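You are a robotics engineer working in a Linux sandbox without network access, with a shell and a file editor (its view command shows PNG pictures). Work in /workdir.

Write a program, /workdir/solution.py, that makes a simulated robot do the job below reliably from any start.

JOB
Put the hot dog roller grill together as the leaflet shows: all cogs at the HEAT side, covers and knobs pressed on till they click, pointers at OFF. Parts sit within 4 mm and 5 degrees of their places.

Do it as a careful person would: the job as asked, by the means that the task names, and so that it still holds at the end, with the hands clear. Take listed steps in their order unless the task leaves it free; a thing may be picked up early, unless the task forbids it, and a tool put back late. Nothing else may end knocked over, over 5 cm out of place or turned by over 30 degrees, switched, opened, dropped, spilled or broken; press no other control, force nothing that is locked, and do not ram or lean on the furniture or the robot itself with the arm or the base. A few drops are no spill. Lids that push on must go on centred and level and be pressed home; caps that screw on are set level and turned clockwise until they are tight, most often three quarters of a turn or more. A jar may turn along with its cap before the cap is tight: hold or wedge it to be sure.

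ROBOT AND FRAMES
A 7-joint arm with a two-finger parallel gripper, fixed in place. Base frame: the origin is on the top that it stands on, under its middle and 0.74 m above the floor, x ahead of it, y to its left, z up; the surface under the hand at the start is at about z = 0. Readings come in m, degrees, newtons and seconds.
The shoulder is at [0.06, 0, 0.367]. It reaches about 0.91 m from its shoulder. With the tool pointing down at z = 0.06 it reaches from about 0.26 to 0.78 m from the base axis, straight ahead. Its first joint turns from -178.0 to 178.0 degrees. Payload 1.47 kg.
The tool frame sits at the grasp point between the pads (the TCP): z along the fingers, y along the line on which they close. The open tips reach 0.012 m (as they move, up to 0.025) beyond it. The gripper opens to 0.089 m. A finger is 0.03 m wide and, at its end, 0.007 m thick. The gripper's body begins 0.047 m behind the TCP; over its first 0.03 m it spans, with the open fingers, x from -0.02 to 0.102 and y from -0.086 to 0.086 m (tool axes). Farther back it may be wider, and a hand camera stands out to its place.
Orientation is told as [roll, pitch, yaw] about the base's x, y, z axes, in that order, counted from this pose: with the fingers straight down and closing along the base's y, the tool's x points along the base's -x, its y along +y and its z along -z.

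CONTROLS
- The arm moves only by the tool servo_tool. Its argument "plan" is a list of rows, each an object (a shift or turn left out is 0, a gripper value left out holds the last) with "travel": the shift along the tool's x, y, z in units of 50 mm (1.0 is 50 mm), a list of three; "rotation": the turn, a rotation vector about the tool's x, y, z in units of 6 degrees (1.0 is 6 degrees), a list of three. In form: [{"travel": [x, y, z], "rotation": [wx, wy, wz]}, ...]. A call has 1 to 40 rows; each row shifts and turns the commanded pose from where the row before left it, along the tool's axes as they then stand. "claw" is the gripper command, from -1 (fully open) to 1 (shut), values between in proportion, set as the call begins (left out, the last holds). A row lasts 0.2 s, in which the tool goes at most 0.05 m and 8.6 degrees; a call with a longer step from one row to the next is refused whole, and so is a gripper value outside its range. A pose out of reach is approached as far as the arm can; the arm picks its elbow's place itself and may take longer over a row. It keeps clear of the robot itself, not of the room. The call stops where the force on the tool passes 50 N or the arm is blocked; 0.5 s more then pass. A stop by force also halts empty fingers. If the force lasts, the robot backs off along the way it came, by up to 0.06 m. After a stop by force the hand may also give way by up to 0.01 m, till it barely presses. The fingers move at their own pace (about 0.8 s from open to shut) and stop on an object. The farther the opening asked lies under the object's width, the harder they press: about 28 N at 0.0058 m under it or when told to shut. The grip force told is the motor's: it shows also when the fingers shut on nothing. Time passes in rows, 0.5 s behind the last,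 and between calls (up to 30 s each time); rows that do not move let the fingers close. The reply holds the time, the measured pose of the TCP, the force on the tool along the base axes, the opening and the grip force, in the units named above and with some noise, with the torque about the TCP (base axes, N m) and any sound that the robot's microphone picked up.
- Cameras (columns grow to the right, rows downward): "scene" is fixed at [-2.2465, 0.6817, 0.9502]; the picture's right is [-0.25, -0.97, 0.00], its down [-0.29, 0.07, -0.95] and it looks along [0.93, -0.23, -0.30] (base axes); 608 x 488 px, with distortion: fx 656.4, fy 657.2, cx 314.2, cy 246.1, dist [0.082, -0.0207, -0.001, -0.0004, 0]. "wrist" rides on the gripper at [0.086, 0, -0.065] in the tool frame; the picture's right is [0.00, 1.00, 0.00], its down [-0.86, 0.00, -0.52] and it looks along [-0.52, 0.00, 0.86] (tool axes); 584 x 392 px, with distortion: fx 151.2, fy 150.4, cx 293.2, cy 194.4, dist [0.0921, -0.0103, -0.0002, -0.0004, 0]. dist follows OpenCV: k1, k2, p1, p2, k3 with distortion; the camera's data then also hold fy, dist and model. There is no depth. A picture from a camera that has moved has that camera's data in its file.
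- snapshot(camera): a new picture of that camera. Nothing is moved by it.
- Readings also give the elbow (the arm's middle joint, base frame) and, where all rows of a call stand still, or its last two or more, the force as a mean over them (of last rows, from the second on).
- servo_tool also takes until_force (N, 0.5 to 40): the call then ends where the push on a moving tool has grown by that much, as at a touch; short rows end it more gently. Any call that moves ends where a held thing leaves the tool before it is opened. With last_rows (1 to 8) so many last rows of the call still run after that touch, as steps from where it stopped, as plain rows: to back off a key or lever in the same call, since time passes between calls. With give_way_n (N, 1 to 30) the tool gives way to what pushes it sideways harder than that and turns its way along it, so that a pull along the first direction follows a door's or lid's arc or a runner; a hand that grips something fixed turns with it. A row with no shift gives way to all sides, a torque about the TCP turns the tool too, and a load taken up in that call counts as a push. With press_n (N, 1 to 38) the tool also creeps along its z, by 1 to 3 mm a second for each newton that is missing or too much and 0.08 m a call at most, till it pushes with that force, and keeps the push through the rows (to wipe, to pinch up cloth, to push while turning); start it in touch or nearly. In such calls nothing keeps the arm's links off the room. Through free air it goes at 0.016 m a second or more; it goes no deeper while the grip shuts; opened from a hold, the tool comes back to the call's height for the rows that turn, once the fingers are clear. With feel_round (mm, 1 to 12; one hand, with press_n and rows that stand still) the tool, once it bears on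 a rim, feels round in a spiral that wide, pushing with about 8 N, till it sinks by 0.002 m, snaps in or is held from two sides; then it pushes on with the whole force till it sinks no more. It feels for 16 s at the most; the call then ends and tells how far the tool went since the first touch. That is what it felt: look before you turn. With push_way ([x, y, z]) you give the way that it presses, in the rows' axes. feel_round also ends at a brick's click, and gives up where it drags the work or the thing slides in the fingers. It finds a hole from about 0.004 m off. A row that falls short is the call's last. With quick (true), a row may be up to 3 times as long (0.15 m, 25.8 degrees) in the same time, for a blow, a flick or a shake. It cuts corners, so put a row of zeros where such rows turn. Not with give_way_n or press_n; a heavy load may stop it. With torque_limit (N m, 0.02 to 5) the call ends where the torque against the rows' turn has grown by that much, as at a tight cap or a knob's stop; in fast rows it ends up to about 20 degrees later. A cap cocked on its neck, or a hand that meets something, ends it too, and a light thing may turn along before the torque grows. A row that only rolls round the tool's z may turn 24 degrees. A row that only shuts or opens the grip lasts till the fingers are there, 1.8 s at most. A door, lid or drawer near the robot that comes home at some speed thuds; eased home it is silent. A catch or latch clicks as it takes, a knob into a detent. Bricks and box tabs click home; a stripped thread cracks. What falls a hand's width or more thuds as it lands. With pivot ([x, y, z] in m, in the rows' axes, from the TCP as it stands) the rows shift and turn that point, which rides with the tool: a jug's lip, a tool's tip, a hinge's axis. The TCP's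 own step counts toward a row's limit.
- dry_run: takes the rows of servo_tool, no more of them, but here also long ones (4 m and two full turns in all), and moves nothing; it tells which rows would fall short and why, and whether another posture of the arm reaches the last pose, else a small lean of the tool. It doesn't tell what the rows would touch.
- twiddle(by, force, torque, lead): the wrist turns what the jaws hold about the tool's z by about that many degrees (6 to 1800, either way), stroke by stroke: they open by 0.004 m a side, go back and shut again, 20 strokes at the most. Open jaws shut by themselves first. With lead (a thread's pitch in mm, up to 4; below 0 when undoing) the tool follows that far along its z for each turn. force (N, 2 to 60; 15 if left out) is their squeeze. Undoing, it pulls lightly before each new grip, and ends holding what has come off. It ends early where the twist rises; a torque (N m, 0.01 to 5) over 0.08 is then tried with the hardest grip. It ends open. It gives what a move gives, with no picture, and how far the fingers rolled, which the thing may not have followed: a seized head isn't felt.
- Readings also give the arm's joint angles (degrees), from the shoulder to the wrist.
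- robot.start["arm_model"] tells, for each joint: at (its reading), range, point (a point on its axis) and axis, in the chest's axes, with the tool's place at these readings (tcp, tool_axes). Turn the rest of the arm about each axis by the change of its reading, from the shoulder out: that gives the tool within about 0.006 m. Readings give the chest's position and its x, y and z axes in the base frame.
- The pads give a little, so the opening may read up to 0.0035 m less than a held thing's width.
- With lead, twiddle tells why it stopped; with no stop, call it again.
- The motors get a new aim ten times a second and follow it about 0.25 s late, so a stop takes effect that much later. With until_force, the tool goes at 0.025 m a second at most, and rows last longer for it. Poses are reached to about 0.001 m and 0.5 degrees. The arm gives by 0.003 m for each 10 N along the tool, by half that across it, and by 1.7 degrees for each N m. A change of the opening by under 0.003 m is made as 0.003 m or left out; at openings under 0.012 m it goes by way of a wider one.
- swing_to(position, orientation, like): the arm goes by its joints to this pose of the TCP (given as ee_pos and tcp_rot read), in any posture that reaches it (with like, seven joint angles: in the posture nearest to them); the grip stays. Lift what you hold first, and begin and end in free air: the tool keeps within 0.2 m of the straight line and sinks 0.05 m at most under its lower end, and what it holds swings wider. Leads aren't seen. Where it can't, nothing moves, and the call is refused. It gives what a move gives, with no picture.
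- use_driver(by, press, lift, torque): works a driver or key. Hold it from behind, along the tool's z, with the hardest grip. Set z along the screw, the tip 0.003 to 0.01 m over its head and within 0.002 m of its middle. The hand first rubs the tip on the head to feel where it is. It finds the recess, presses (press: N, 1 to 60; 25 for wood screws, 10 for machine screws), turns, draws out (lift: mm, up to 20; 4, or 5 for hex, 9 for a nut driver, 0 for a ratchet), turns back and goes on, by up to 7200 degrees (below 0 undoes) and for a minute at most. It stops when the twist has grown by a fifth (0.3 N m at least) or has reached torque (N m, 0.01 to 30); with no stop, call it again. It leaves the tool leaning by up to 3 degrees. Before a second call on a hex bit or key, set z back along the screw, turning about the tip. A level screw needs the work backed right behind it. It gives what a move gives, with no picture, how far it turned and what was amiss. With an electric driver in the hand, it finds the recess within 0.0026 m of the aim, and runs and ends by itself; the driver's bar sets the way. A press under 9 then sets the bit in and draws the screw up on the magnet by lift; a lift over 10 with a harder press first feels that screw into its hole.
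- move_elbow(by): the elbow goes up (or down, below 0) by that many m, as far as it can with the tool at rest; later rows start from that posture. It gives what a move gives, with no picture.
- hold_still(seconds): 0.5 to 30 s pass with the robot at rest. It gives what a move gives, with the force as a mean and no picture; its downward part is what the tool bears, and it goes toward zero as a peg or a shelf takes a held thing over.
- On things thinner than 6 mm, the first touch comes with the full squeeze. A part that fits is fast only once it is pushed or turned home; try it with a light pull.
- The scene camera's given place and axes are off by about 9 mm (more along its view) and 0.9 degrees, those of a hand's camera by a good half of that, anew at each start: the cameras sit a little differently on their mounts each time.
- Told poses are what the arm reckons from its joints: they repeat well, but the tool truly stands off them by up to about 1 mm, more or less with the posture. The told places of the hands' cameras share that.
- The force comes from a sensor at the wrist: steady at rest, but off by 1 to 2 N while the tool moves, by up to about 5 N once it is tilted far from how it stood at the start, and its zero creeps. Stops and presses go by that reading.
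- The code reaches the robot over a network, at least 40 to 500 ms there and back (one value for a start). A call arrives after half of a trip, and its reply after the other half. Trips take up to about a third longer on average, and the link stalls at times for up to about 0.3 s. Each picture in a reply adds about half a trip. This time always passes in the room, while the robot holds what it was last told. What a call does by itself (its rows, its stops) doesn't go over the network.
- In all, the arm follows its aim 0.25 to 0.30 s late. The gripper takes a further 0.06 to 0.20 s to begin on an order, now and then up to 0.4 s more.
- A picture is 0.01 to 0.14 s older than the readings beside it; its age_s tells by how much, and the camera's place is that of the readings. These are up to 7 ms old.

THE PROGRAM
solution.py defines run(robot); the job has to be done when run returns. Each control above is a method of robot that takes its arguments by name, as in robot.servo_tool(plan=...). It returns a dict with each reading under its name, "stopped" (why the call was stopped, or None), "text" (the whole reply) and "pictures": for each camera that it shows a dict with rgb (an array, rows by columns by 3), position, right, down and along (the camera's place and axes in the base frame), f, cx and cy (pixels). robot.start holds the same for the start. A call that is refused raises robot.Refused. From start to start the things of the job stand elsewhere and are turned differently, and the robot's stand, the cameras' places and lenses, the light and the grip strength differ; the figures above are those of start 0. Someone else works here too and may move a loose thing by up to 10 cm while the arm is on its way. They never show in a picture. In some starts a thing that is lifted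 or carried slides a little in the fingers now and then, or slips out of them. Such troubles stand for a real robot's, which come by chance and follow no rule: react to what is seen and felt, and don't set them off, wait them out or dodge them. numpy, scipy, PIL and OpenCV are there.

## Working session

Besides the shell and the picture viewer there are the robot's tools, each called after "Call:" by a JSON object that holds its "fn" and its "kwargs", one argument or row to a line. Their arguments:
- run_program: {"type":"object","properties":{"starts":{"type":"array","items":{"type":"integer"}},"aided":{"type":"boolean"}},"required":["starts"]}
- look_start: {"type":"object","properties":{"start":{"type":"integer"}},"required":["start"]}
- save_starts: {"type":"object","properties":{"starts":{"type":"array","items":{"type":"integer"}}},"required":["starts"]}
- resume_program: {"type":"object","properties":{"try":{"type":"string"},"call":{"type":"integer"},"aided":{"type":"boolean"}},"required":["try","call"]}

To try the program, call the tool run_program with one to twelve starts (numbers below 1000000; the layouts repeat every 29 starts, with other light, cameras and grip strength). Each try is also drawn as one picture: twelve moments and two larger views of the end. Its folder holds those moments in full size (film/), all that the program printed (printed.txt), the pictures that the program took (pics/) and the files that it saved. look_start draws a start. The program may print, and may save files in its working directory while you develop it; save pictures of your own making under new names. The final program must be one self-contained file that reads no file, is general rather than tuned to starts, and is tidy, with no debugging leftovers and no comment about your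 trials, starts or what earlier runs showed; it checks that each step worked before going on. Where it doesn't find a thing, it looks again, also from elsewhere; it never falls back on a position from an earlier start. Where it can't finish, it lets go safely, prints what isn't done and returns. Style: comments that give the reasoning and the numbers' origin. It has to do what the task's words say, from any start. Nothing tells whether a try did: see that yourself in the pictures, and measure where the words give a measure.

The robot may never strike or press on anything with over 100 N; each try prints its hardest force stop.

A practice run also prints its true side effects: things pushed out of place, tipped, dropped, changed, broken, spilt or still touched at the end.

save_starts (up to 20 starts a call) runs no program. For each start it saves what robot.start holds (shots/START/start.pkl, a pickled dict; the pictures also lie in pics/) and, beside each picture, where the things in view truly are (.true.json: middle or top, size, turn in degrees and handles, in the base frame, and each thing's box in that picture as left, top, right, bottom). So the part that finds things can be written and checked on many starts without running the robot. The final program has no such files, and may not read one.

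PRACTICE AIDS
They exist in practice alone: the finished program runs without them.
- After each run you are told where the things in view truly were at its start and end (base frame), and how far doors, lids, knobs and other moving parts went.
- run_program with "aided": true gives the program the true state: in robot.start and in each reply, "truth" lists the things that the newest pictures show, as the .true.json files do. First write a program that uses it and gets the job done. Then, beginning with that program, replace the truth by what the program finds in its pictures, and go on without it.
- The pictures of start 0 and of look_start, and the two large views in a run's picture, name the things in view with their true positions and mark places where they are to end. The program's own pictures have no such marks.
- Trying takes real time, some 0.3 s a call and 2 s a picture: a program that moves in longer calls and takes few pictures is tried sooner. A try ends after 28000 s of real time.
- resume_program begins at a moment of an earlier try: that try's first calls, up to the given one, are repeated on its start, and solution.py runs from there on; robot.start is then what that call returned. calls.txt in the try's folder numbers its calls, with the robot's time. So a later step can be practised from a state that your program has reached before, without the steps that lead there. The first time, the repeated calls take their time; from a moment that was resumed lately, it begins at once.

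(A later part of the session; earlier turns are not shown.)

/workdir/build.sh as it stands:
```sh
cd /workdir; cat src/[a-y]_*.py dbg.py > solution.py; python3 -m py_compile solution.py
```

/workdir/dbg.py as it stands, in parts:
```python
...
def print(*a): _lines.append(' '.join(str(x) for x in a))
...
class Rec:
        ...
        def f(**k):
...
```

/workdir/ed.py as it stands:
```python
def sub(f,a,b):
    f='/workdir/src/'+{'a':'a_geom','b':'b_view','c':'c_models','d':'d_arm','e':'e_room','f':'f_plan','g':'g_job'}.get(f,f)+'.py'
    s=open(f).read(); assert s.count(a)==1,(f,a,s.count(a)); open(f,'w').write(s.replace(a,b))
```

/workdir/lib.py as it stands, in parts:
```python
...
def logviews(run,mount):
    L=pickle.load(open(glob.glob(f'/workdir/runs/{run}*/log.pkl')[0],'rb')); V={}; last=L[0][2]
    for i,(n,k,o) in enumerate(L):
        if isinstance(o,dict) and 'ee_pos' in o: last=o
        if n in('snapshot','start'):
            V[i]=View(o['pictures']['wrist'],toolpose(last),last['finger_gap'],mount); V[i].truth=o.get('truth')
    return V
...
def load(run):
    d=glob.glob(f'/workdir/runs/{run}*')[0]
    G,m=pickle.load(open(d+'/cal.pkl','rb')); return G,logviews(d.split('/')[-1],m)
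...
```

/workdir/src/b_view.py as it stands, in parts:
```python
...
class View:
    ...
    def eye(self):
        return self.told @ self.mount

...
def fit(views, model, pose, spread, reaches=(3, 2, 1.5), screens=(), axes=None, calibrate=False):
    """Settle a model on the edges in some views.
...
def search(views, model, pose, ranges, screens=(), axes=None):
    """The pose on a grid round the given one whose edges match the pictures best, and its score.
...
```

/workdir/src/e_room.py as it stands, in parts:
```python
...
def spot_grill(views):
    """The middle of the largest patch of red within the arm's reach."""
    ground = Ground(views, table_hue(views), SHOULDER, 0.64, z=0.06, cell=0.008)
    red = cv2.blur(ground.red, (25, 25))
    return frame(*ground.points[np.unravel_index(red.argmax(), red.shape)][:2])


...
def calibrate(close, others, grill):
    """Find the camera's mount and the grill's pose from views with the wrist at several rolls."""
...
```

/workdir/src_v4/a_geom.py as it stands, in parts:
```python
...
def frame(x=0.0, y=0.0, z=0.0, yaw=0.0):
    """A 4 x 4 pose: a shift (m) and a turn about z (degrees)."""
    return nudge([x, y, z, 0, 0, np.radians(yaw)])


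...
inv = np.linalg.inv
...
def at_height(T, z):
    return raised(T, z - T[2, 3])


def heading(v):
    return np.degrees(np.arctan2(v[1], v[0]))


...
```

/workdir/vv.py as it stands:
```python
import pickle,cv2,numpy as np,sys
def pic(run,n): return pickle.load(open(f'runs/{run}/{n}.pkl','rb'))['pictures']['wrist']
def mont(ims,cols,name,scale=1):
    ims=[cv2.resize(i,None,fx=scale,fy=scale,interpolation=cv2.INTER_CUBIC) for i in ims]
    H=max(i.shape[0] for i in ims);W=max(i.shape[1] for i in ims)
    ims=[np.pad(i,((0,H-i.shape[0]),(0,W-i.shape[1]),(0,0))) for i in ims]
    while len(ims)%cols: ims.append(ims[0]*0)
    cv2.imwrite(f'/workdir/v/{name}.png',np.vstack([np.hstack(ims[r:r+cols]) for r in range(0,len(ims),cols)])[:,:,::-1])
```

```bash
cd /workdir && cat t34.py lib.py ed.py sm.sh tr.sh; ls runs | tr '\n' ' '
```

```text
from lib import *
ims=[]
for run in sys.argv[1:]:
    G,m=pickle.load(open(glob.glob(f'runs/{run}*/cal.pkl')[0],'rb')); V=logviews(run,np.eye(4)); V.pop(0); S=list(V.values())[:7]
    seed=spot_grill(S[:4]); g,sh=find_grill(S[3],seed,60,range(0,360,30))
    print(run,'seed',((inv(G)@seed)[:3,3]*1000).round(),'first',((inv(G)@g)[:3,3]*1000).round(),round(heading((inv(G)@g)[:,0]),1),round(sh,2),'mount',(m[:3,3]*1000).round(1),Rotation.from_matrix(m[:3,:3]).as_rotvec(degrees=True).round(1))
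    for v in S[4:]:
        pose = search([v], grill_edges, g, {0: (21, 3), 1: (21, 3), 2: (10, 5), 5: (2, 2)})[0]
        q,s=fit([v], grill_edges, pose, (10, 10, 10, 0, 0, 2)); print('   ',((inv(G)@q)[:3,3]*1000).round(),round(heading((inv(G)@q)[:,0]),1),round(s,2))
    ims.append(draw(S[3],grill_edges,g,S=1))
mont(ims,2,'b')
import glob,pickle,sys,os
for _f in sorted(glob.glob('/workdir/src/[a-y]_*.py')): exec(compile(open(_f).read(),_f,'exec'))
from vv import mont
def toolpose(r):
    T=np.eye(4); T[:3,:3]=Rotation.from_euler('xyz',r['tcp_rot'],degrees=True).as_matrix()@np.diag([-1.,1,-1]); T[:3,3]=r['ee_pos']; return T
def oldview(run,n,mount):
    d=pickle.load(open(f'/workdir/runs/{run}/{n}.pkl','rb'))
    v=View(d['pictures']['wrist'],toolpose(d['last']),d['last']['finger_gap'],mount); v.info=d; return v
def draw(v,model,pose,screens=(),S=3,reach=2,im=None):
    if im is None: im=cv2.resize(v.rgb,None,fx=S,fy=S,interpolation=cv2.INTER_CUBIC).clip(0,255).astype(np.uint8)
    for ch,P,n in visible_edges(v,model,pose,screens):
        uv=v.pixels(apply(pose,P))
        o,w=find_edges(v,ch,uv,n,reach)
        for u,oo,ww in zip(uv,o,w):
            c=(0,0,255) if ww<0.15 else ((0,255,0) if abs(oo)<0.7 else (255,0,255))
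            cv2.circle(im,tuple(((u+.5)*S*8-4).astype(int)),8,c,-1,cv2.LINE_AA,3)
    return im
def ortho(v,T,O,ex,ey,w,h,res,step=10,lab=''):
    O=np.array(O,float); ex=np.array(ex,float); ey=np.array(ey,float)
    a=(np.arange(int(w/res))+.5)*res; b=(np.arange(int(h/res))+.5)*res
    u=v.pixels(apply(T,(O+a[None,:,None]*ex+b[:,None,None]*ey)*MM)).astype(np.float32)
    im=cv2.remap(v.rgb,u[...,0],u[...,1],cv2.INTER_CUBIC).clip(0,255).astype(np.uint8); ov=im.copy()
    a0=O@np.abs(ex); b0=O@np.abs(ey); sa=ex.sum(); sb=ey.sum()
    for t in range(-300,300,step):
        x=int((t-a0)*sa/res); y=int((t-b0)*sb/res)
        for I in (im,ov):
            if 0<=x<im.shape[1]: cv2.putText(I,str(t),(x+1,10),0,0.33,(0,255,255))
            if 0<=y<im.shape[0]: cv2.putText(I,str(t),(0,y-1),0,0.33,(0,255,255))
        if 0<=x<im.shape[1]: cv2.line(ov,(x,0),(x,9999),(0,255,255),1)
        if 0<=y<im.shape[0]: cv2.line(ov,(0,y),(9999,y),(0,255,255),1)
    im=cv2.addWeighted(im,0.75,ov,0.25,0); cv2.putText(im,lab,(30,28),0,0.5,(255,255,0))
    return im
def logviews(run,mount):
    L=pickle.load(open(glob.glob(f'/workdir/runs/{run}*/log.pkl')[0],'rb')); V={}; last=L[0][2]
    for i,(n,k,o) in enumerate(L):
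        if isinstance(o,dict) and 'ee_pos' in o: last=o
        if n in('snapshot','start'):
            V[i]=View(o['pictures']['wrist'],toolpose(last),last['finger_gap'],mount); V[i].truth=o.get('truth')
    return V
def u8(v): return v.rgb.astype(np.uint8)

def tpose(t):
    k={'drip pan':PAN,'roller':ROLLER,'bearing cover':COVER,'control knob':KNOB}.get(t['name'])
    return k,frame(*t['centre'][:2],t['centre'][2] if k is ROLLER else t['foot_top_z'][0],t['yaw']+(90 if k in(COVER,KNOB) else 0))
def gmap(g): return (np.dstack([g.solid*(1-0.6*g.dark),g.solid*(1-g.red)*(1-0.6*g.dark),g.solid*(1-g.red)])*np.where(g.seen,255,90)[...,None]).astype(np.uint8)[::-1,::-1]
def survey(run):
    d=glob.glob(f'/workdir/runs/{run}*')[0]
    G,m=pickle.load(open(d+'/cal.pkl','rb')); V=logviews(d.split('/')[-1],m); V.pop(0)
    S=list(V.values())[:7]; T={}
    for v in S:
        for x in v.truth or []: T[(x['name'],tuple(x['centre']))]=x
    return G,S,list(T.values())
def foot(t):
    return apply(frame(*t['centre'][:2],0,t['yaw']),np.array([[1,1,0],[-1,1,0],[-1,-1,0],[1,-1,0]])*np.array(t['size'])/2)
def overlay(im,g,pts,c,closed=True):
    p=((pts[:,:2]-g.origin)/g.cell); n=im.shape[0]-1
    cv2.polylines(im,[np.c_[n-p[:,1],n-p[:,0]].round().astype(np.int32)],closed,c,1)
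def load(run):
    d=glob.glob(f'/workdir/runs/{run}*')[0]
    G,m=pickle.load(open(d+'/cal.pkl','rb')); return G,logviews(d.split('/')[-1],m)
def heldviews(V,name):
    out=[]
    for i,v in V.items():
        T=[t for t in v.truth or [] if t['name']==name]
        k=T and tpose(T[0])[0]
        if T and abs(v.gap-k.width)<0.002:
            t=min(T,key=lambda t:np.linalg.norm((np.array(t['centre'])-v.tool[:3,3])))
            p=frame(*t['centre'],tpose(t)[1][0,0]*0+heading(tpose(t)[1][:,0]))@frame(z=-k.bulk.mean(0)[2])
            if np.linalg.norm(p[:3,3]-v.tool[:3,3])<0.1: out.append((i,v,p,t))
    return out
def wrap(d): return (d+180)%360-180
def sub(f,a,b):
    f='/workdir/src/'+{'a':'a_geom','b':'b_view','c':'c_models','d':'d_arm','e':'e_room','f':'f_plan','g':'g_job'}.get(f,f)+'.py'
    s=open(f).read(); assert s.count(a)==1,(f,a,s.count(a)); open(f,'w').write(s.replace(a,b))
# short summary of runs
for d in "$@"; do for f in /workdir/runs/$d*/trace.txt; do echo "--- $(basename $(dirname $f))"; grep -E "^==|Trouble|DROP|FINAL|Not done|felt|plan (park|drag)|RESULT.*False False|REFUSED" $f | awk '/^==/{p=$NF;next}{print "["p"] "$0}' | sed 's/Trouble with the //' | cut -c1-210 | uniq -c | sed 's/^ *1 //'; done; done
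for d in "$@"; do for f in /workdir/runs/$d*/trace.txt; do echo "--- $f"; grep -v -E "^  #|stock" $f | cut -c1-170; grep -E "REFUSED|left the|passed|blocked" $f | cut -c1-260; done; done
002_start1 004_start4 005_start2 006_start2 007_start9 008_start12 009_start23 010_start23 011_start23 012_start23 013_start23 014_start23 015_start30 015_start35 015_start41 015_start53 016_start30 017_start30 017_start35 018_start30 018_start33 018_start35 018_start36 019_start35 020_start30 021_start35 022_start30 023_start33 024_start36 025_start36 026_start30 026_start33 026_start35 026_start36 027_start30 027_start33 027_start35 027_start39 027_start44 027_start50 027_start54 027_start57 028_start62 028_start64 028_start65 028_start66 028_start70 028_start76 029_start65 030_start65 031_start65 032_start65 033_start65 034_start2 035_start87 035_start88 035_start92 035_start93 
```

```bash
cd /workdir && python3 - <<'E'
from ed import sub
sub('e','''def find_grill(view, seed, reach, yaws, screens=()):
    """The grill's pose within so many mm of a seed and 15 degrees of some turns of it;
    and the fit's share."""
    ranges, fits = {0: (reach, 5), 1: (reach, 5), 5: (15, 3)}, []
    for yaw in yaws:
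        pose = search([view], grill_edges, seed @ frame(yaw=yaw), ranges, screens)[0]
        fits.append(fit([view], grill_edges, pose, (10, 10, 10, 0, 0, 3), (4, 3, 2, 1.5), screens))
    return max(fits, key=lambda f: f[1])
''','''def settle_grill(view, pose):
    """The grill as one view shows it, and the fit's share. The search spans the width of a
    wall, whose two edges can be taken for each other, and the height by which the camera is off."""
    pose = search([view], grill_edges, pose, {0: (36, 3), 1: (36, 3), 2: (15, 5), 5: (2, 2)})[0]
    return fit([view], grill_edges, pose, (10, 10, 10, 0, 0, 3), (4, 3, 2, 1.5))


def find_grill(view, seed, reach, yaws):
    """The same, within so many mm of a seed and 15 degrees of some turns of it."""
    ranges = {0: (reach, 5), 1: (reach, 5), 5: (15, 3)}
    poses = [search([view], grill_edges, seed @ frame(yaw=yaw), ranges) for yaw in yaws]
    poses.sort(key=lambda found: -found[1])
    return max((settle_grill(view, pose) for pose, _ in poses[:4]), key=lambda found: found[1])
''')
sub('e','''    seen = []
    for view in close:
        pose = search([view], grill_edges, grill, {0: (21, 3), 1: (21, 3), 2: (10, 5), 5: (2, 2)})[0]
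        seen.append(fit([view], grill_edges, pose, (10, 10, 10, 0, 0, 2))[0])
''','''    seen = [settle_grill(view, at_height(grill, 0))[0] for view in close]
''')
E
cat > t34.py <<'E'
from lib import *
import time
for run in sys.argv[1:]:
    try:
        G,m=pickle.load(open(glob.glob(f'runs/{run}*/cal.pkl')[0],'rb')); mount=np.eye(4); V=logviews(run,mount); V.pop(0); S=list(V.values())[:7]
    except Exception as e: print(run,e); continue
    t=time.process_time()
    seed=spot_grill(S[:4]); g,sh=find_grill(S[3],seed,60,range(0,360,30))
    s=f'{run} seed {((inv(G)@seed)[:3,3]*1000).round()} first {((inv(G)@g)[:3,3]*1000).round()} {heading((inv(G)@g)[:,0]):.1f} {sh:.2f} | '
    for v in S[4:]:
        q,k=settle_grill(v,at_height(g,0)); s+=f'{((inv(G)@q)[:3,3]*1000).round()} {k:.2f} '
    g,sh=calibrate(S[4:],S[:4],g)
    print(s,'|',((inv(G)@g)[:3,3]*1000).round(1),round(sh,2),round(time.process_time()-t,1))
E
python3 t34.py $(ls runs | grep -E '^(026|027|028|034|035)')
```

```text
026_start30 seed [-33.  39.   0.] first [-34.   5.  -5.] -0.2 0.71 | [-5. -5.  1.] 0.94 [-4.  5.  1.] 0.90 [6. 3. 1.] 0.89  | [-0.  0.  0.] 0.88 4.7
026_start33 seed [29. 43.  0.] first [ 4. 13. 11.] -0.1 0.95 | [-13.  -2.   6.] 0.97 [ 1. 13.  6.] 0.95 [13. -3.  6.] 0.85  | [0. 0. 0.] 0.95 4.6
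026_start35 seed [26. 28.  0.] first [-2. -4. -7.] -0.5 0.95 | [ 6.  3. -6.] 0.96 [-3. -1.  1.] 0.77 [-8. -0. -5.] 0.93  | [-0.  0.  0.] 0.95 4.3
026_start36 seed [-24.  30.   0.] first [-6. -2.  1.] -0.9 0.96 | [ 4. -3. -1.] 1.00 [-4. -4. -1.] 0.96 [-3.  4. -1.] 0.97  | [ 0. -0.  0.] 0.96 4.7
027_start30 seed [-33.  39.   0.] first [-34.   5.  -5.] -0.2 0.71 | [-5. -5.  1.] 0.94 [-4.  5.  1.] 0.90 [6. 3. 1.] 0.89  | [-0.  0.  0.] 0.88 4.5
027_start33 seed [29. 43.  0.] first [ 4. 13. 11.] -0.1 0.96 | [-13.  -2.   6.] 0.97 [ 1. 13.  6.] 0.95 [13. -3.  6.] 0.85  | [0. 0. 0.] 0.95 5.1
027_start35 seed [26. 28.  0.] first [-1. -4. -6.] -0.4 0.95 | [ 6.  3. -5.] 0.96 [-3. -1.  1.] 0.76 [-8. -0. -5.] 0.94  | [-0.  0.  0.] 0.94 4.3
027_start39 seed [  4. -17.   0.] first [  2.  -6. -15.] 0.1 0.90 | [ 11.  -1. -13.] 0.95 [ -3. -10. -13.] 0.95 [-10.   5. -12.] 0.88  | [-0.  0.  0.] 0.9 4.8
027_start44 seed [18. 34.  0.] first [-6.  7.  8.] 0.1 0.81 | [-6. -8.  6.] 1.00 [-7.  7.  6.] 0.98 [8. 6. 6.] 0.96  | [-0. -0.  0.] 0.93 5.4
027_start50 seed [-19.  30.   0.] first [5. 2. 9.] 0.4 0.89 | [-4.  6.  7.] 0.95 [6. 3. 8.] 0.89 [ 2. -7.  8.] 0.93  | [-0.1 -0.1  0. ] 0.9 5.8
027_start54 seed [-41.  26.   0.] first [-1. 10.  7.] -0.6 0.93 | [-8.  2.  5.] 0.98 [3. 8. 4.] 0.86 [ 7. -4.  5.] 0.96  | [-0.  0.  0.] 0.94 5.3
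027_start57 seed [-30.  30.   0.] first [-31.   2.   4.] -0.5 0.74 | [-0. -0.  3.] 0.87 [0. 0. 3.] 0.92 [ 0. -0.  3.] 0.92  | [ 0. -0.  0.] 0.91 4.9
028_start62 seed [15. 18.  0.] first [-7. -5. -0.] 0.3 0.96 | [ 3. -5.  2.] 0.87 [-5. -2.  1.] 0.90 [-1.  6.  1.] 0.89  | [-0. -0.  0.] 0.95 4.3
028_start64 seed [-47.  19.   0.] first [ 4. -1. -8.] 0.1 0.91 | [  3.   5. -10.] 0.96 [  4.  -4. -10.] 0.87 [ -4.  -3. -10.] 0.93  | [ 0. -0.  0.] 0.93 4.2
028_start65 seed [-16.  30.   0.] first [ 1.  0. -1.] -0.1 0.92 | [ 2. -1. -2.] 0.97 [-1. -2. -2.] 0.96 [-2.  1. -2.] 0.93  | [-0.  0.  0.] 0.9 5.7
028_start66 seed [-18.  29.   0.] first [ 3.  9. -0.] -0.0 0.87 | [-7.  2. -1.] 0.97 [ 3.  7. -1.] 0.95 [ 6. -4. -1.] 0.87  | [-0.  0.  0.] 0.91 5.1
028_start70 seed [21. 28.  0.] first [-2.  2. 10.] -0.2 0.98 | [-4. -4.  7.] 0.94 [-3.  4.  6.] 0.94 [5. 3. 7.] 0.91  | [0. 0. 0.] 0.94 3.9
028_start76 seed [ 6. 23.  0.] first [-16.  -4.   6.] -0.8 0.96 | [ -8. -16.   5.] 0.87 [-17.  -2.   5.] 0.95 [-2.  4.  5.] 0.95  | [-7.1 -5.5  0. ] 0.95 4.8
034_start2 seed [-6. 70.  0.] first [ 0. 11.  2.] -0.0 0.96 | [-10.  -2.  -1.] 0.98 [ 0. 10. -1.] 0.93 [10. -2. -1.] 0.88  | [-0.  0.  0.] 0.94 6.2
035_start87 seed [-48.  23.   0.] first [0. 1. 1.] 0.2 0.89 | [ 1. -0. -0.] 0.95 [ 0. -1.  0.] 0.86 [-1.  0.  0.] 0.95  | [ 0. -0.  0.] 0.92 5.3
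035_start88 seed [-18.  15.   0.] first [-22.  -2.  -2.] -0.1 0.68 | [ 2.  6. -5.] 0.88 [ 6. -4. -5.] 0.86 [-5. -5. -4.] 0.89  | [-0. -0.  0.] 0.89 4.8
035_start92 seed [-23.  15.   0.] first [ 8. -2.  2.] 0.3 0.93 | [0. 7. 2.] 0.98 [ 7. -2.  2.] 0.98 [-3. -7.  2.] 0.97  | [-0. -0.  0.] 0.97 4.8
035_start93 seed [19. 37.  0.] first [ 3.  6. -5.] -0.9 0.97 | [-5.  4. -6.] 0.97 [ 4.  4. -5.] 0.83 [ 2. -5. -4.] 0.88  | [0. 0. 0.] 0.93 4.9
```

```bash
cd /workdir && python3 - <<'E'
from ed import sub
sub('e','''    """The grill as one view shows it, and the fit's share. The search spans the width of a
    wall, whose two edges can be taken for each other, and the height by which the camera is off."""
    pose = search([view], grill_edges, pose, {0: (36, 3), 1: (36, 3), 2: (15, 5), 5: (2, 2)})[0]
    return fit([view], grill_edges, pose, (10, 10, 10, 0, 0, 3), (4, 3, 2, 1.5))
''','''    """The grill as one view shows it, and the fit's share. The two edges of a 30 mm wide wall
    can be taken for each other, and an uncalibrated camera is up to 15 mm off in height."""
    ranges = {0: (15, 3), 1: (30, 3), 2: (15, 5), 5: (2, 2)}
    poses = [search([view], grill_edges, pose @ frame(x), ranges)[0] for x in (-0.03, 0, 0.03)]
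    return max((fit([view], grill_edges, T, (10, 10, 10, 0, 0, 3), (4, 3, 2, 1.5)) for T in poses), key=second)
''')
sub('e','''    poses = [search([view], grill_edges, seed @ frame(yaw=yaw), ranges) for yaw in yaws]
    poses.sort(key=lambda found: -found[1])
    return max((settle_grill(view, pose) for pose, _ in poses[:4]), key=lambda found: found[1])
''','''    poses = sorted((search([view], grill_edges, seed @ frame(yaw=yaw), ranges) for yaw in yaws), key=second)
    return max((settle_grill(view, pose) for pose, _ in poses[-4:]), key=second)
''')
sub('f','first = operator.itemgetter(0)\n','')
sub('a','MM = 0.001\n','MM = 0.001\nfirst, second = operator.itemgetter(0), operator.itemgetter(1)\n')
E
python3 t34.py $(ls runs | grep -E '^(027|028|034|035)'); grep -E "^grill|^first" runs/028_start76/trace.txt; grep -i "grill" runs/028_start76/printed.txt | head; ls runs/028_start76
```

```text
027_start30 seed [-33.  39.   0.] first [-5.  8.  1.] -0.3 0.80 | [-5. -5.  1.] 0.94 [-4.  5.  1.] 0.90 [6. 3. 1.] 0.89  | [-0. -0.  0.] 0.88 5.7
027_start33 seed [29. 43.  0.] first [ 4. 13. 11.] -0.1 0.96 | [-13.  -2.   6.] 0.97 [ 1. 13.  6.] 0.95 [13. -3.  6.] 0.85  | [0. 0. 0.] 0.95 5.7
027_start35 seed [26. 28.  0.] first [-1. -4. -6.] -0.4 0.95 | [ 6.  3. -5.] 0.96 [-3. -1.  1.] 0.76 [-8. -0. -5.] 0.94  | [-0.  0.  0.] 0.94 5.2
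027_start39 seed [  4. -17.   0.] first [  2.  -6. -15.] 0.1 0.90 | [ 11.  -1. -13.] 0.95 [ -3. -10. -13.] 0.95 [-10.   5. -12.] 0.88  | [-0.  0.  0.] 0.9 5.9
027_start44 seed [18. 34.  0.] first [-6.  7.  8.] 0.1 0.81 | [-6. -8.  6.] 1.00 [-7.  7.  6.] 0.98 [8. 6. 6.] 0.96  | [-0. -0.  0.] 0.93 6.6
027_start50 seed [-19.  30.   0.] first [5. 2. 9.] 0.4 0.89 | [-4.  6.  7.] 0.95 [6. 3. 8.] 0.89 [ 2. -7.  8.] 0.93  | [-0.1 -0.1  0. ] 0.9 5.9
027_start54 seed [-41.  26.   0.] first [-1. 10.  7.] -0.6 0.93 | [-8.  2.  5.] 0.98 [3. 8. 4.] 0.86 [ 7. -4.  5.] 0.96  | [-0.  0.  0.] 0.94 5.4
027_start57 seed [-30.  30.   0.] first [-1.  2.  4.] -0.6 0.97 | [-0. -0.  3.] 0.87 [0. 0. 3.] 0.92 [ 0. -0.  3.] 0.92  | [ 0. -0.  0.] 0.91 5.3
028_start62 seed [15. 18.  0.] first [-7. -5. -0.] 0.2 0.96 | [ 3. -5.  2.] 0.87 [-5. -2.  1.] 0.90 [-1.  6.  1.] 0.89  | [-0. -0.  0.] 0.95 5.0
028_start64 seed [-47.  19.   0.] first [ 4. -1. -8.] 0.1 0.91 | [  3.   5. -10.] 0.96 [  4.  -4. -10.] 0.87 [ -4.  -3. -10.] 0.93  | [0. 0. 0.] 0.93 4.8
028_start65 seed [-16.  30.   0.] first [ 1.  0. -1.] -0.1 0.93 | [ 2. -1. -2.] 0.97 [-1. -2. -2.] 0.96 [-2.  1. -2.] 0.93  | [-0.  0.  0.] 0.9 5.7
028_start66 seed [-18.  29.   0.] first [ 3.  9. -0.] -0.0 0.87 | [-7.  2. -1.] 0.97 [ 3.  7. -1.] 0.95 [ 6. -4. -1.] 0.87  | [-0.  0.  0.] 0.91 5.3
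028_start70 seed [21. 28.  0.] first [-2.  2. 10.] -0.2 0.98 | [-4. -4.  7.] 0.94 [-3.  4.  6.] 0.94 [5. 3. 7.] 0.91  | [0. 0. 0.] 0.94 5.4
028_start76 seed [ 6. 23.  0.] first [-16.  -4.   6.] -0.8 0.96 | [ -8. -16.   5.] 0.87 [-17.  -2.   5.] 0.95 [-2.  4.  5.] 0.95  | [-7.1 -5.5  0. ] 0.95 5.4
034_start2 seed [-6. 70.  0.] first [ 0. 11.  2.] -0.0 0.96 | [-10.  -2.  -1.] 0.98 [ 0. 10. -1.] 0.93 [10. -2. -1.] 0.88  | [-0.  0.  0.] 0.94 6.3
035_start87 seed [-48.  23.   0.] first [0. 1. 1.] 0.2 0.89 | [ 1. -0. -0.] 0.95 [ 0. -1.  0.] 0.86 [-1.  0.  0.] 0.95  | [ 0. -0.  0.] 0.92 6.1
035_start88 seed [-18.  15.   0.] first [ 6. -1. -0.] -0.3 0.76 | [ 2.  6. -5.] 0.88 [ 6. -4. -5.] 0.86 [-5. -5. -4.] 0.89  | [ 0. -0.  0.] 0.89 5.3
035_start92 seed [-23.  15.   0.] first [ 8. -2.  2.] 0.3 0.93 | [0. 7. 2.] 0.98 [ 7. -2.  2.] 0.98 [-3. -7.  2.] 0.97  | [-0. -0.  0.] 0.97 5.5
035_start93 seed [19. 37.  0.] first [ 3.  6. -5.] -0.9 0.97 | [-5.  4. -6.] 0.97 [ 4.  4. -5.] 0.83 [ 2. -5. -4.] 0.88  | [0. 0. 0.] 0.93 5.1
first 0.6724738675958188
grill [0.3088 0.2064] -91.9 0.56 [ 1.2 -3.9  3.7] [-0.21  0.75 -0.73]
    raise Trouble('the grill is not to be seen')
<run_path>.Trouble: the grill is not to be seen
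cal.pkl
calls.txt
film
film.png
log.pkl
pics
printed.txt
solution.py
trace.txt
```

```bash
cd /workdir && sh build.sh
```

```text
(no output)
```

Call:
{"fn": "run_program", "kwargs": {
  "starts": [119,127,129,130,132,133,135,136,138,142,143,125],
  "aided": true
}}

```text
start 119: the program ran to its end; ended at 624 s after 356 calls; force stops 0; side effects: none; picture: runs/036_start119/film.png
truly, at the start (base frame, m): roller grill middle [0.264, -0.27, 0.055], turned -94.0 degrees; drip pan middle [0.147, -0.557, 0.009], turned 67.0 degrees; roller middle [0.27, 0.156, 0.024], turned -4.0 degrees; roller middle [0.266, 0.108, 0.024], turned 176.0 degrees; roller middle [0.263, 0.062, 0.024], turned -4.0 degrees; roller middle [0.259, 0.015, 0.024], turned -4.0 degrees; roller middle [0.255, -0.033, 0.024], turned 176.0 degrees; bearing cover middle [0.333, -0.539, 0.008], turned -6.0 degrees; control knob middle [0.159, -0.715, 0.01], turned 94.0 degrees; bearing cover middle [0.528, -0.604, 0.008], turned 16.0 degrees; control knob middle [0.242, -0.734, 0.01], turned -130.0 degrees; grill leaflet middle [0.544, -0.233, 0.133], turned -92.0 degrees
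truly, at the end (base frame, m): roller grill middle [0.264, -0.27, 0.055], turned -94.0 degrees; drip pan middle [0.294, -0.273, 0.059], turned 86.0 degrees; roller middle [0.366, -0.278, 0.086], turned -94.0 degrees; roller middle [0.294, -0.271, 0.086], turned -94.0 degrees; roller middle [0.33, -0.276, 0.086], turned -94.0 degrees; roller middle [0.258, -0.27, 0.086], turned -94.0 degrees; roller middle [0.222, -0.265, 0.086], turned -94.0 degrees; bearing cover middle [0.303, -0.153, 0.108], turned 86.0 degrees; control knob middle [0.162, -0.177, 0.06], turned -94.0 degrees; bearing cover middle [0.285, -0.392, 0.108], turned 86.0 degrees; control knob middle [0.15, -0.347, 0.06], turned -94.0 degrees; grill leaflet middle [0.544, -0.233, 0.133], turned -92.0 degrees; drying cradle middle [0.263, 0.065, 0.012], turned -95.0 degrees

start 127: the program ran to its end; ended at 691 s after 362 calls; force stops 0; side effects: none; picture: runs/036_start127/film.png
truly, at the start (base frame, m): roller grill middle [0.458, 0.009, 0.055], turned -131.0 degrees; drip pan middle [0.21, -0.136, 0.009], turned 19.0 degrees; roller middle [0.74, 0.298, 0.024], turned -51.0 degrees; roller middle [0.703, 0.267, 0.024], turned 129.0 degrees; roller middle [0.667, 0.238, 0.024], turned -51.0 degrees; roller middle [0.631, 0.208, 0.024], turned -51.0 degrees; roller middle [0.593, 0.178, 0.024], turned 129.0 degrees; bearing cover middle [0.305, -0.254, 0.008], turned -46.0 degrees; control knob middle [0.069, -0.32, 0.01], turned -119.0 degrees; bearing cover middle [0.353, -0.285, 0.008], turned -50.0 degrees; control knob middle [0.224, -0.432, 0.01], turned -133.0 degrees; grill leaflet middle [0.645, -0.192, 0.133], turned -135.0 degrees; drying cradle middle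 [0.667, 0.238, 0.012], turned -141.0 degrees
truly, at the end (base frame, m): roller grill middle [0.458, 0.009, 0.055], turned -131.0 degrees; drip pan middle [0.481, -0.01, 0.059], turned 49.0 degrees; roller middle [0.453, 0.013, 0.086], turned -131.0 degrees; roller middle [0.479, -0.012, 0.086], turned -131.0 degrees; roller middle [0.507, -0.035, 0.086], turned -131.0 degrees; roller middle [0.534, -0.059, 0.086], turned -131.0 degrees; roller middle [0.426, 0.037, 0.086], turned -131.0 degrees; bearing cover middle [0.401, -0.1, 0.108], turned -131.0 degrees; control knob middle [0.32, 0.017, 0.06], turned -130.0 degrees; bearing cover middle [0.559, 0.08, 0.108], turned -131.0 degrees; control knob middle [0.433, 0.145, 0.06], turned -130.0 degrees; grill leaflet middle [0.645, -0.192, 0.133], turned -135.0 degrees; drying cradle middle [0.666, 0.237, 0.012], turned -141.0 degrees

start 129: the program ran to its end; ended at 812 s after 436 calls; force stops 0; side effects: none; picture: runs/036_start129/film.png
truly, at the start (base frame, m): roller grill middle [0.317, 0.138, 0.055], turned -94.0 degrees; drip pan middle [0.202, -0.17, 0.009], turned -104.0 degrees; roller middle [0.194, 0.519, 0.024], turned 7.0 degrees; roller middle [0.199, 0.471, 0.024], turned -173.0 degrees; roller middle [0.205, 0.426, 0.024], turned 7.0 degrees; roller middle [0.21, 0.379, 0.024], turned 7.0 degrees; roller middle [0.216, 0.331, 0.024], turned -173.0 degrees; bearing cover middle [0.421, -0.196, 0.008], turned 14.0 degrees; control knob middle [0.208, -0.329, 0.01], turned -147.0 degrees; bearing cover middle [0.536, -0.189, 0.008], turned -167.0 degrees; control knob middle [0.277, -0.323, 0.01], turned 119.0 degrees; grill leaflet middle [0.582, 0.159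, 0.133], turned -89.0 degrees
truly, at the end (base frame, m): roller grill middle [0.317, 0.138, 0.055], turned -94.0 degrees; drip pan middle [0.348, 0.137, 0.059], turned 86.0 degrees; roller middle [0.42, 0.133, 0.086], turned -94.0 degrees; roller middle [0.384, 0.134, 0.086], turned -94.0 degrees; roller middle [0.348, 0.136, 0.086], turned -94.0 degrees; roller middle [0.312, 0.138, 0.086], turned -94.0 degrees; roller middle [0.275, 0.141, 0.086], turned -93.0 degrees; bearing cover middle [0.355, 0.256, 0.108], turned 87.0 degrees; control knob middle [0.215, 0.23, 0.06], turned -94.0 degrees; bearing cover middle [0.34, 0.017, 0.108], turned -93.0 degrees; control knob middle [0.204, 0.06, 0.06], turned -93.0 degrees; grill leaflet middle [0.582, 0.159, 0.133], turned -89.0 degrees; drying cradle middle [0.204, 0.43, 0.012], turned -83.0 degrees

start 130: the program ran to its end; ended at 705 s after 365 calls; force stops 0; side effects: none; picture: runs/036_start130/film.png
truly, at the start (base frame, m): roller grill middle [0.299, 0.235, 0.055], turned -88.0 degrees; drip pan middle [0.213, -0.033, 0.009], turned -88.0 degrees; roller middle [0.201, 0.637, 0.024], turned 19.0 degrees; roller middle [0.217, 0.591, 0.024], turned -161.0 degrees; roller middle [0.232, 0.548, 0.024], turned 19.0 degrees; roller middle [0.247, 0.503, 0.024], turned 19.0 degrees; roller middle [0.262, 0.458, 0.024], turned -161.0 degrees; bearing cover middle [0.387, -0.087, 0.008], turned -173.0 degrees; control knob middle [0.246, -0.16, 0.01], turned -155.0 degrees; bearing cover middle [0.451, -0.078, 0.008], turned -3.0 degrees; grill leaflet middle [0.596, 0.191, 0.133], turned -88.0 degrees
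truly, at the end (base frame, m): roller grill middle [0.299, 0.235, 0.055], turned -88.0 degrees; drip pan middle [0.329, 0.237, 0.059], turned 92.0 degrees; roller middle [0.365, 0.237, 0.086], turned -88.0 degrees; roller middle [0.329, 0.236, 0.086], turned -88.0 degrees; roller middle [0.293, 0.235, 0.086], turned -88.0 degrees; roller middle [0.256, 0.233, 0.086], turned -88.0 degrees; roller middle [0.401, 0.24, 0.086], turned -88.0 degrees; bearing cover middle [0.324, 0.356, 0.108], turned -88.0 degrees; control knob middle [0.188, 0.316, 0.06], turned -88.0 degrees; bearing cover middle [0.333, 0.117, 0.108], turned 92.0 degrees; control knob middle [0.194, 0.147, 0.06], turned -88.0 degrees; grill leaflet middle [0.596, 0.191, 0.133], turned -88.0 degrees; drying cradle middle [0.232, 0.548, 0.012], turned -71.0 degrees

start 132: the program ran to its end; ended at 564 s after 330 calls; force stops 0; side effects: none; picture: runs/036_start132/film.png
truly, at the start (base frame, m): roller grill middle [0.28, 0.256, 0.055], turned -94.0 degrees; drip pan middle [0.22, 0.01, 0.009], turned -90.0 degrees; roller middle [0.268, 0.68, 0.024], turned -23.0 degrees; roller middle [0.25, 0.636, 0.024], turned 157.0 degrees; roller middle [0.232, 0.594, 0.024], turned -23.0 degrees; roller middle [0.214, 0.55, 0.024], turned -23.0 degrees; roller middle [0.195, 0.506, 0.024], turned 157.0 degrees; bearing cover middle [0.355, -0.058, 0.008], turned -8.0 degrees; control knob middle [0.146, -0.235, 0.01], turned -86.0 degrees; bearing cover middle [0.412, -0.015, 0.008], turned 0.0 degrees; control knob middle [0.275, -0.155, 0.01], turned -102.0 degrees; grill leaflet middle [0.542, 0.27, 0.133], turned -90.0 degrees; drying cradle middle [0.232, 0.593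, 0.012], turned -113.0 degrees
truly, at the end (base frame, m): roller grill middle [0.28, 0.256, 0.055], turned -94.0 degrees; drip pan middle [0.31, 0.253, 0.059], turned 86.0 degrees; roller middle [0.238, 0.259, 0.086], turned -94.0 degrees; roller middle [0.274, 0.256, 0.086], turned -94.0 degrees; roller middle [0.31, 0.255, 0.086], turned -94.0 degrees; roller middle [0.346, 0.253, 0.086], turned -94.0 degrees; roller middle [0.381, 0.249, 0.086], turned -94.0 degrees; bearing cover middle [0.317, 0.374, 0.108], turned 86.0 degrees; control knob middle [0.166, 0.178, 0.06], turned -93.0 degrees; bearing cover middle [0.302, 0.135, 0.108], turned 86.0 degrees; control knob middle [0.177, 0.348, 0.06], turned -94.0 degrees; grill leaflet middle [0.542, 0.27, 0.133], turned -90.0 degrees; drying cradle middle [0.233, 0.597, 0.012], turned -113.0 degrees

start 133: the program ran to its end; ended at 783 s after 453 calls; force stops 0; side effects: none; picture: runs/036_start133/film.png
truly, at the start (base frame, m): roller grill middle [0.32, 0.034, 0.055], turned -94.0 degrees; drip pan middle [0.178, -0.25, 0.009], turned -86.0 degrees; roller middle [0.239, 0.415, 0.024], turned -3.0 degrees; roller middle [0.237, 0.367, 0.024], turned 177.0 degrees; roller middle [0.234, 0.321, 0.024], turned -3.0 degrees; roller middle [0.232, 0.274, 0.024], turned -3.0 degrees; roller middle [0.229, 0.226, 0.024], turned 177.0 degrees; bearing cover middle [0.397, -0.297, 0.008], turned -7.0 degrees; control knob middle [0.041, -0.311, 0.01], turned -56.0 degrees; bearing cover middle [0.462, -0.265, 0.008], turned 0.0 degrees; control knob middle [0.269, -0.417, 0.01], turned 97.0 degrees; drying cradle middle [0.234, 0.321, 0.012], turned -93.0 degrees
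truly, at the end (base frame, m): roller grill middle [0.32, 0.034, 0.055], turned -94.0 degrees; drip pan middle [0.351, 0.033, 0.059], turned 86.0 degrees; roller middle [0.423, 0.027, 0.086], turned -94.0 degrees; roller middle [0.386, 0.029, 0.086], turned -94.0 degrees; roller middle [0.351, 0.032, 0.086], turned -94.0 degrees; roller middle [0.315, 0.034, 0.086], turned -94.0 degrees; roller middle [0.278, 0.037, 0.086], turned -94.0 degrees; bearing cover middle [0.359, 0.152, 0.108], turned 86.0 degrees; control knob middle [0.207, -0.043, 0.06], turned -94.0 degrees; bearing cover middle [0.342, -0.088, 0.108], turned 86.0 degrees; control knob middle [0.219, 0.126, 0.06], turned -94.0 degrees; grill leaflet middle [0.597, 0.011, 0.133], turned -89.0 degrees; drying cradle middle [0.234, 0.316, 0.012], turned -93.0 degrees

start 135: the program ran to its end; ended at 552 s after 322 calls; force stops 0; side effects: none; picture: runs/036_start135/film.png
truly, at the start (base frame, m): roller grill middle [0.313, 0.115, 0.055], turned -90.0 degrees; drip pan middle [0.275, -0.184, 0.009], turned -90.0 degrees; roller middle [0.212, 0.507, 0.024], turned 7.0 degrees; roller middle [0.218, 0.459, 0.024], turned -173.0 degrees; roller middle [0.223, 0.413, 0.024], turned 7.0 degrees; roller middle [0.228, 0.367, 0.024], turned 7.0 degrees; roller middle [0.234, 0.319, 0.024], turned -173.0 degrees; bearing cover middle [0.412, -0.19, 0.008], turned -2.0 degrees; bearing cover middle [0.492, -0.2, 0.008], turned 0.0 degrees; control knob middle [0.29, -0.317, 0.01], turned -36.0 degrees; grill leaflet middle [0.598, 0.136, 0.133], turned -89.0 degrees
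truly, at the end (base frame, m): roller grill middle [0.313, 0.115, 0.055], turned -90.0 degrees; drip pan middle [0.343, 0.114, 0.059], turned 0.0 degrees; roller middle [0.415, 0.116, 0.086], turned -90.0 degrees; roller middle [0.379, 0.115, 0.086], turned -90.0 degrees; roller middle [0.343, 0.116, 0.086], turned -90.0 degrees; roller middle [0.307, 0.116, 0.086], turned -90.0 degrees; roller middle [0.271, 0.116, 0.086], turned -90.0 degrees; bearing cover middle [0.342, 0.235, 0.108], turned 90.0 degrees; control knob middle [0.204, 0.2, 0.06], turned -90.0 degrees; bearing cover middle [0.343, -0.005, 0.108], turned 90.0 degrees; control knob middle [0.205, 0.03, 0.06], turned -89.0 degrees; grill leaflet middle [0.598, 0.136, 0.133], turned -89.0 degrees; drying cradle middle [0.224, 0.412, 0.012], turned -84.0 degrees

start 136: the program crashed; ended at 1021 s after 477 calls; force stops 0; side effects: none; picture: runs/036_start136/film.png
truly, at the start (base frame, m): roller grill middle [0.354, 0.02, 0.055], turned -38.0 degrees; drip pan middle [0.544, -0.162, 0.009], turned -52.0 degrees; roller middle [0.086, 0.374, 0.024], turned 48.0 degrees; roller middle [0.122, 0.342, 0.024], turned -132.0 degrees; roller middle [0.156, 0.311, 0.024], turned 48.0 degrees; roller middle [0.19, 0.279, 0.024], turned 48.0 degrees; roller middle [0.226, 0.247, 0.024], turned -132.0 degrees; bearing cover middle [0.646, -0.083, 0.008], turned 45.0 degrees; control knob middle [0.66, -0.387, 0.01], turned -170.0 degrees; bearing cover middle [0.752, -0.074, 0.008], turned 37.0 degrees; control knob middle [0.698, -0.282, 0.01], turned -83.0 degrees
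truly, at the end (base frame, m): roller grill middle [0.354, 0.02, 0.055], turned -38.0 degrees; drip pan middle [0.374, 0.042, 0.059], turned -38.0 degrees; roller middle [0.351, 0.015, 0.086], turned -38.0 degrees; roller middle [0.327, -0.013, 0.086], turned -38.0 degrees; roller middle [0.374, 0.043, 0.086], turned -38.0 degrees; roller middle [0.396, 0.071, 0.086], turned -38.0 degrees; roller middle [0.419, 0.099, 0.086], turned -38.0 degrees; bearing cover middle [0.279, 0.118, 0.108], turned 141.0 degrees; control knob middle [0.221, -0.012, 0.06], turned -39.0 degrees; bearing cover middle [0.467, -0.031, 0.108], turned -38.0 degrees; drying cradle middle [0.174, 0.322, 0.012], turned -43.0 degrees; grill leaflet middle [0.563, 0.252, 0.133], turned -45.0 degrees
Traceback (most recent call last):
  File "solution.py", line 2054, in run
    try: _run(r)
         ~~~~^^^
  File "solution.py", line 2022, in run
    job.travel(hand_pose(max(polar(job.room.grill)[0], 0.3), polar(job.room.grill)[1], 0.24))  # DEV
    ~~~~~~~~~~^^^^^^^^^^^^^^^^^^^^^^^^^^^^^^^^^^^^^^^^^^^^^^^^^^^^^^^^^^^^^^^^^^^^^^^^^^^^^^^
  File "solution.py", line 1741, in travel
    arm.servo(pose, 0.02 if self.held else 0.03)
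    ~~~~~~~~~^^^^^^^^^^^^^^^^^^^^^^^^^^^^^^^^^^^
  File "solution.py", line 1029, in servo
    raise Trouble('the arm fell short')
<run_path>.Trouble: the arm fell short

start 138: the program ran to its end; ended at 1768 s after 977 calls; force stops 0; side effects: none; picture: runs/036_start138/film.png
truly, at the start (base frame, m): roller grill middle [0.312, -0.165, 0.055], turned -88.0 degrees; drip pan middle [0.067, -0.426, 0.009], turned -162.0 degrees; roller middle [0.374, 0.313, 0.014], turned -12.0 degrees; roller middle [0.322, 0.154, 0.024], turned 180.0 degrees; roller middle [0.322, 0.108, 0.024], turned 0.0 degrees; roller middle [0.322, 0.061, 0.024], turned 0.0 degrees; roller middle [0.322, 0.013, 0.024], turned 180.0 degrees; bearing cover middle [0.346, -0.457, 0.008], turned -13.0 degrees; control knob middle [0.261, -0.59, 0.01], turned -34.0 degrees; bearing cover middle [0.543, -0.52, 0.008], turned -12.0 degrees; control knob middle [0.233, -0.523, 0.01], turned 38.0 degrees; grill leaflet middle [0.567, -0.175, 0.133], turned -90.0 degrees; drying cradle middle [0.322, 0.107, 0.012], turned -90.0 degrees
truly, at the end (base frame, m): roller grill middle [0.312, -0.165, 0.055], turned -88.0 degrees; drip pan middle [0.342, -0.164, 0.059], turned -178.0 degrees; roller middle [0.414, -0.163, 0.086], turned -88.0 degrees; roller middle [0.306, -0.165, 0.086], turned -88.0 degrees; roller middle [0.352, -0.167, 0.096], turned -83.0 degrees; roller middle [0.378, -0.163, 0.086], turned -88.0 degrees; roller middle [0.269, -0.165, 0.086], turned -88.0 degrees; bearing cover middle [0.338, -0.045, 0.108], turned 92.0 degrees; control knob middle [0.261, -0.59, 0.01], turned -34.0 degrees; bearing cover middle [0.318, -0.391, 0.008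], turned -70.0 degrees; control knob middle [0.233, -0.523, 0.01], turned 38.0 degrees; grill leaflet middle [0.562, -0.161, 0.133], turned -93.0 degrees; drying cradle middle [0.315, 0.142, 0.012], turned -91.0 degrees

start 142: the program ran to its end; ended at 1696 s after 977 calls; force stops 0; side effects: none; picture: runs/036_start142/film.png
truly, at the start (base frame, m): roller grill middle [0.276, -0.19, 0.055], turned -84.0 degrees; drip pan middle [0.126, -0.464, 0.009], turned -6.0 degrees; roller middle [0.384, 0.245, 0.024], turned -18.0 degrees; roller middle [0.369, 0.199, 0.024], turned 162.0 degrees; roller middle [0.355, 0.156, 0.024], turned -18.0 degrees; roller middle [0.341, 0.111, 0.024], turned -18.0 degrees; roller middle [0.326, 0.065, 0.024], turned 162.0 degrees; bearing cover middle [0.332, -0.507, 0.008], turned 1.0 degrees; control knob middle [0.162, -0.667, 0.01], turned 0.0 degrees; bearing cover middle [0.427, -0.47, 0.008], turned -26.0 degrees; control knob middle [0.399, -0.675, 0.01], turned -7.0 degrees; grill leaflet middle [0.599, -0.212, 0.133], turned -89.0 degrees
truly, at the end (base frame, m): roller grill middle [0.276, -0.19, 0.055], turned -84.0 degrees; drip pan middle [0.307, -0.188, 0.059], turned 6.0 degrees; roller middle [0.271, -0.2, 0.098], turned -84.0 degrees; roller middle [0.234, -0.194, 0.086], turned -84.0 degrees; roller middle [0.306, -0.187, 0.086], turned -84.0 degrees; roller middle [0.342, -0.183, 0.086], turned -84.0 degrees; roller middle [0.378, -0.179, 0.086], turned -84.0 degrees; bearing cover middle [0.293, -0.067, 0.108], turned 96.0 degrees; control knob middle [0.162, -0.667, 0.01], turned 0.0 degrees; bearing cover middle [0.336, -0.476, 0.008], turned -90.0 degrees;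 control knob middle [0.399, -0.675, 0.01], turned -7.0 degrees; grill leaflet middle [0.599, -0.212, 0.133], turned -89.0 degrees; drying cradle middle [0.356, 0.158, 0.012], turned -108.0 degrees

start 143: the program ran to its end; ended at 873 s after 464 calls; force stops 0; side effects: none; picture: runs/036_start143/film.png
truly, at the start (base frame, m): roller grill middle [0.277, -0.2, 0.055], turned -92.0 degrees; drip pan middle [0.227, -0.454, 0.009], turned -94.0 degrees; roller middle [0.327, 0.197, 0.024], turned -26.0 degrees; roller middle [0.306, 0.154, 0.024], turned 154.0 degrees; roller middle [0.285, 0.113, 0.024], turned -26.0 degrees; roller middle [0.265, 0.07, 0.024], turned -26.0 degrees; roller middle [0.244, 0.027, 0.024], turned 154.0 degrees; bearing cover middle [0.355, -0.491, 0.008], turned -2.0 degrees; control knob middle [0.056, -0.5, 0.01], turned -150.0 degrees; bearing cover middle [0.412, -0.465, 0.008], turned 0.0 degrees; control knob middle [0.317, -0.656, 0.01], turned -115.0 degrees; grill leaflet middle [0.544, -0.176, 0.133], turned -89.0 degrees; drying cradle middle [0.285, 0.112, 0.012], turned -116.0 degrees
truly, at the end (base frame, m): roller grill middle [0.277, -0.2, 0.055], turned -92.0 degrees; drip pan middle [0.307, -0.202, 0.059], turned -92.0 degrees; roller middle [0.379, -0.203, 0.086], turned -92.0 degrees; roller middle [0.272, -0.201, 0.086], turned -92.0 degrees; roller middle [0.235, -0.2, 0.086], turned -92.0 degrees; roller middle [0.308, -0.202, 0.086], turned -92.0 degrees; roller middle [0.344, -0.203, 0.086], turned -92.0 degrees; bearing cover middle [0.311, -0.081, 0.108], turned 88.0 degrees; control knob middle [0.172, -0.112, 0.06], turned -91.0 degrees; bearing cover middle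 [0.303, -0.321, 0.108], turned 88.0 degrees; control knob middle [0.166, -0.282, 0.06], turned -92.0 degrees; grill leaflet middle [0.544, -0.176, 0.133], turned -89.0 degrees; drying cradle middle [0.298, 0.093, 0.012], turned -116.0 degrees

start 125: the program crashed; ended at 809 s after 451 calls; force stops 0; side effects: none; picture: runs/036_start125/film.png
truly, at the start (base frame, m): roller grill middle [0.266, -0.125, 0.055], turned -90.0 degrees; drip pan middle [0.118, -0.439, 0.009], turned 95.0 degrees; roller middle [0.292, 0.258, 0.024], turned -11.0 degrees; roller middle [0.282, 0.211, 0.024], turned 169.0 degrees; roller middle [0.274, 0.166, 0.024], turned -11.0 degrees; roller middle [0.265, 0.119, 0.024], turned -11.0 degrees; roller middle [0.255, 0.072, 0.024], turned 169.0 degrees; bearing cover middle [0.336, -0.392, 0.008], turned -160.0 degrees; bearing cover middle [0.451, -0.505, 0.008], turned -167.0 degrees; control knob middle [0.355, -0.636, 0.01], turned -30.0 degrees; grill leaflet middle [0.537, -0.132, 0.133], turned -92.0 degrees; drying cradle middle [0.274, 0.165, 0.012], turned -101.0 degrees
truly, at the end (base frame, m): roller grill middle [0.266, -0.125, 0.055], turned -90.0 degrees; drip pan middle [0.296, -0.125, 0.059], turned 90.0 degrees; roller middle [0.223, -0.125, 0.086], turned -90.0 degrees; roller middle [0.332, -0.126, 0.086], turned -90.0 degrees; roller middle [0.368, -0.125, 0.086], turned -90.0 degrees; roller middle [0.296, -0.124, 0.086], turned -90.0 degrees; roller middle [0.26, -0.125, 0.086], turned -90.0 degrees; bearing cover middle [0.295, -0.005, 0.108], turned -90.0 degrees; control knob middle [0.221, -0.612, 0.01], turned 157.0 degrees; bearing cover middle [0.296, -0.245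, 0.108], turned -90.0 degrees; control knob middle [0.157, -0.04, 0.06], turned -90.0 degrees; drying cradle middle [0.274, 0.168, 0.012], turned -101.0 degrees; grill leaflet middle [0.537, -0.132, 0.133], turned -92.0 degrees
Traceback (most recent call last):
  File "solution.py", line 2054, in run
    try: _run(r)
         ~~~~^^^
  File "solution.py", line 2022, in run
    job.travel(hand_pose(max(polar(job.room.grill)[0], 0.3), polar(job.room.grill)[1], 0.24))  # DEV
    ~~~~~~~~~~^^^^^^^^^^^^^^^^^^^^^^^^^^^^^^^^^^^^^^^^^^^^^^^^^^^^^^^^^^^^^^^^^^^^^^^^^^^^^^^
  File "solution.py", line 1741, in travel
    arm.servo(pose, 0.02 if self.held else 0.03)
    ~~~~~~~~~^^^^^^^^^^^^^^^^^^^^^^^^^^^^^^^^^^^
  File "solution.py", line 1029, in servo
    raise Trouble('the arm fell short')
<run_path>.Trouble: the arm fell short
```

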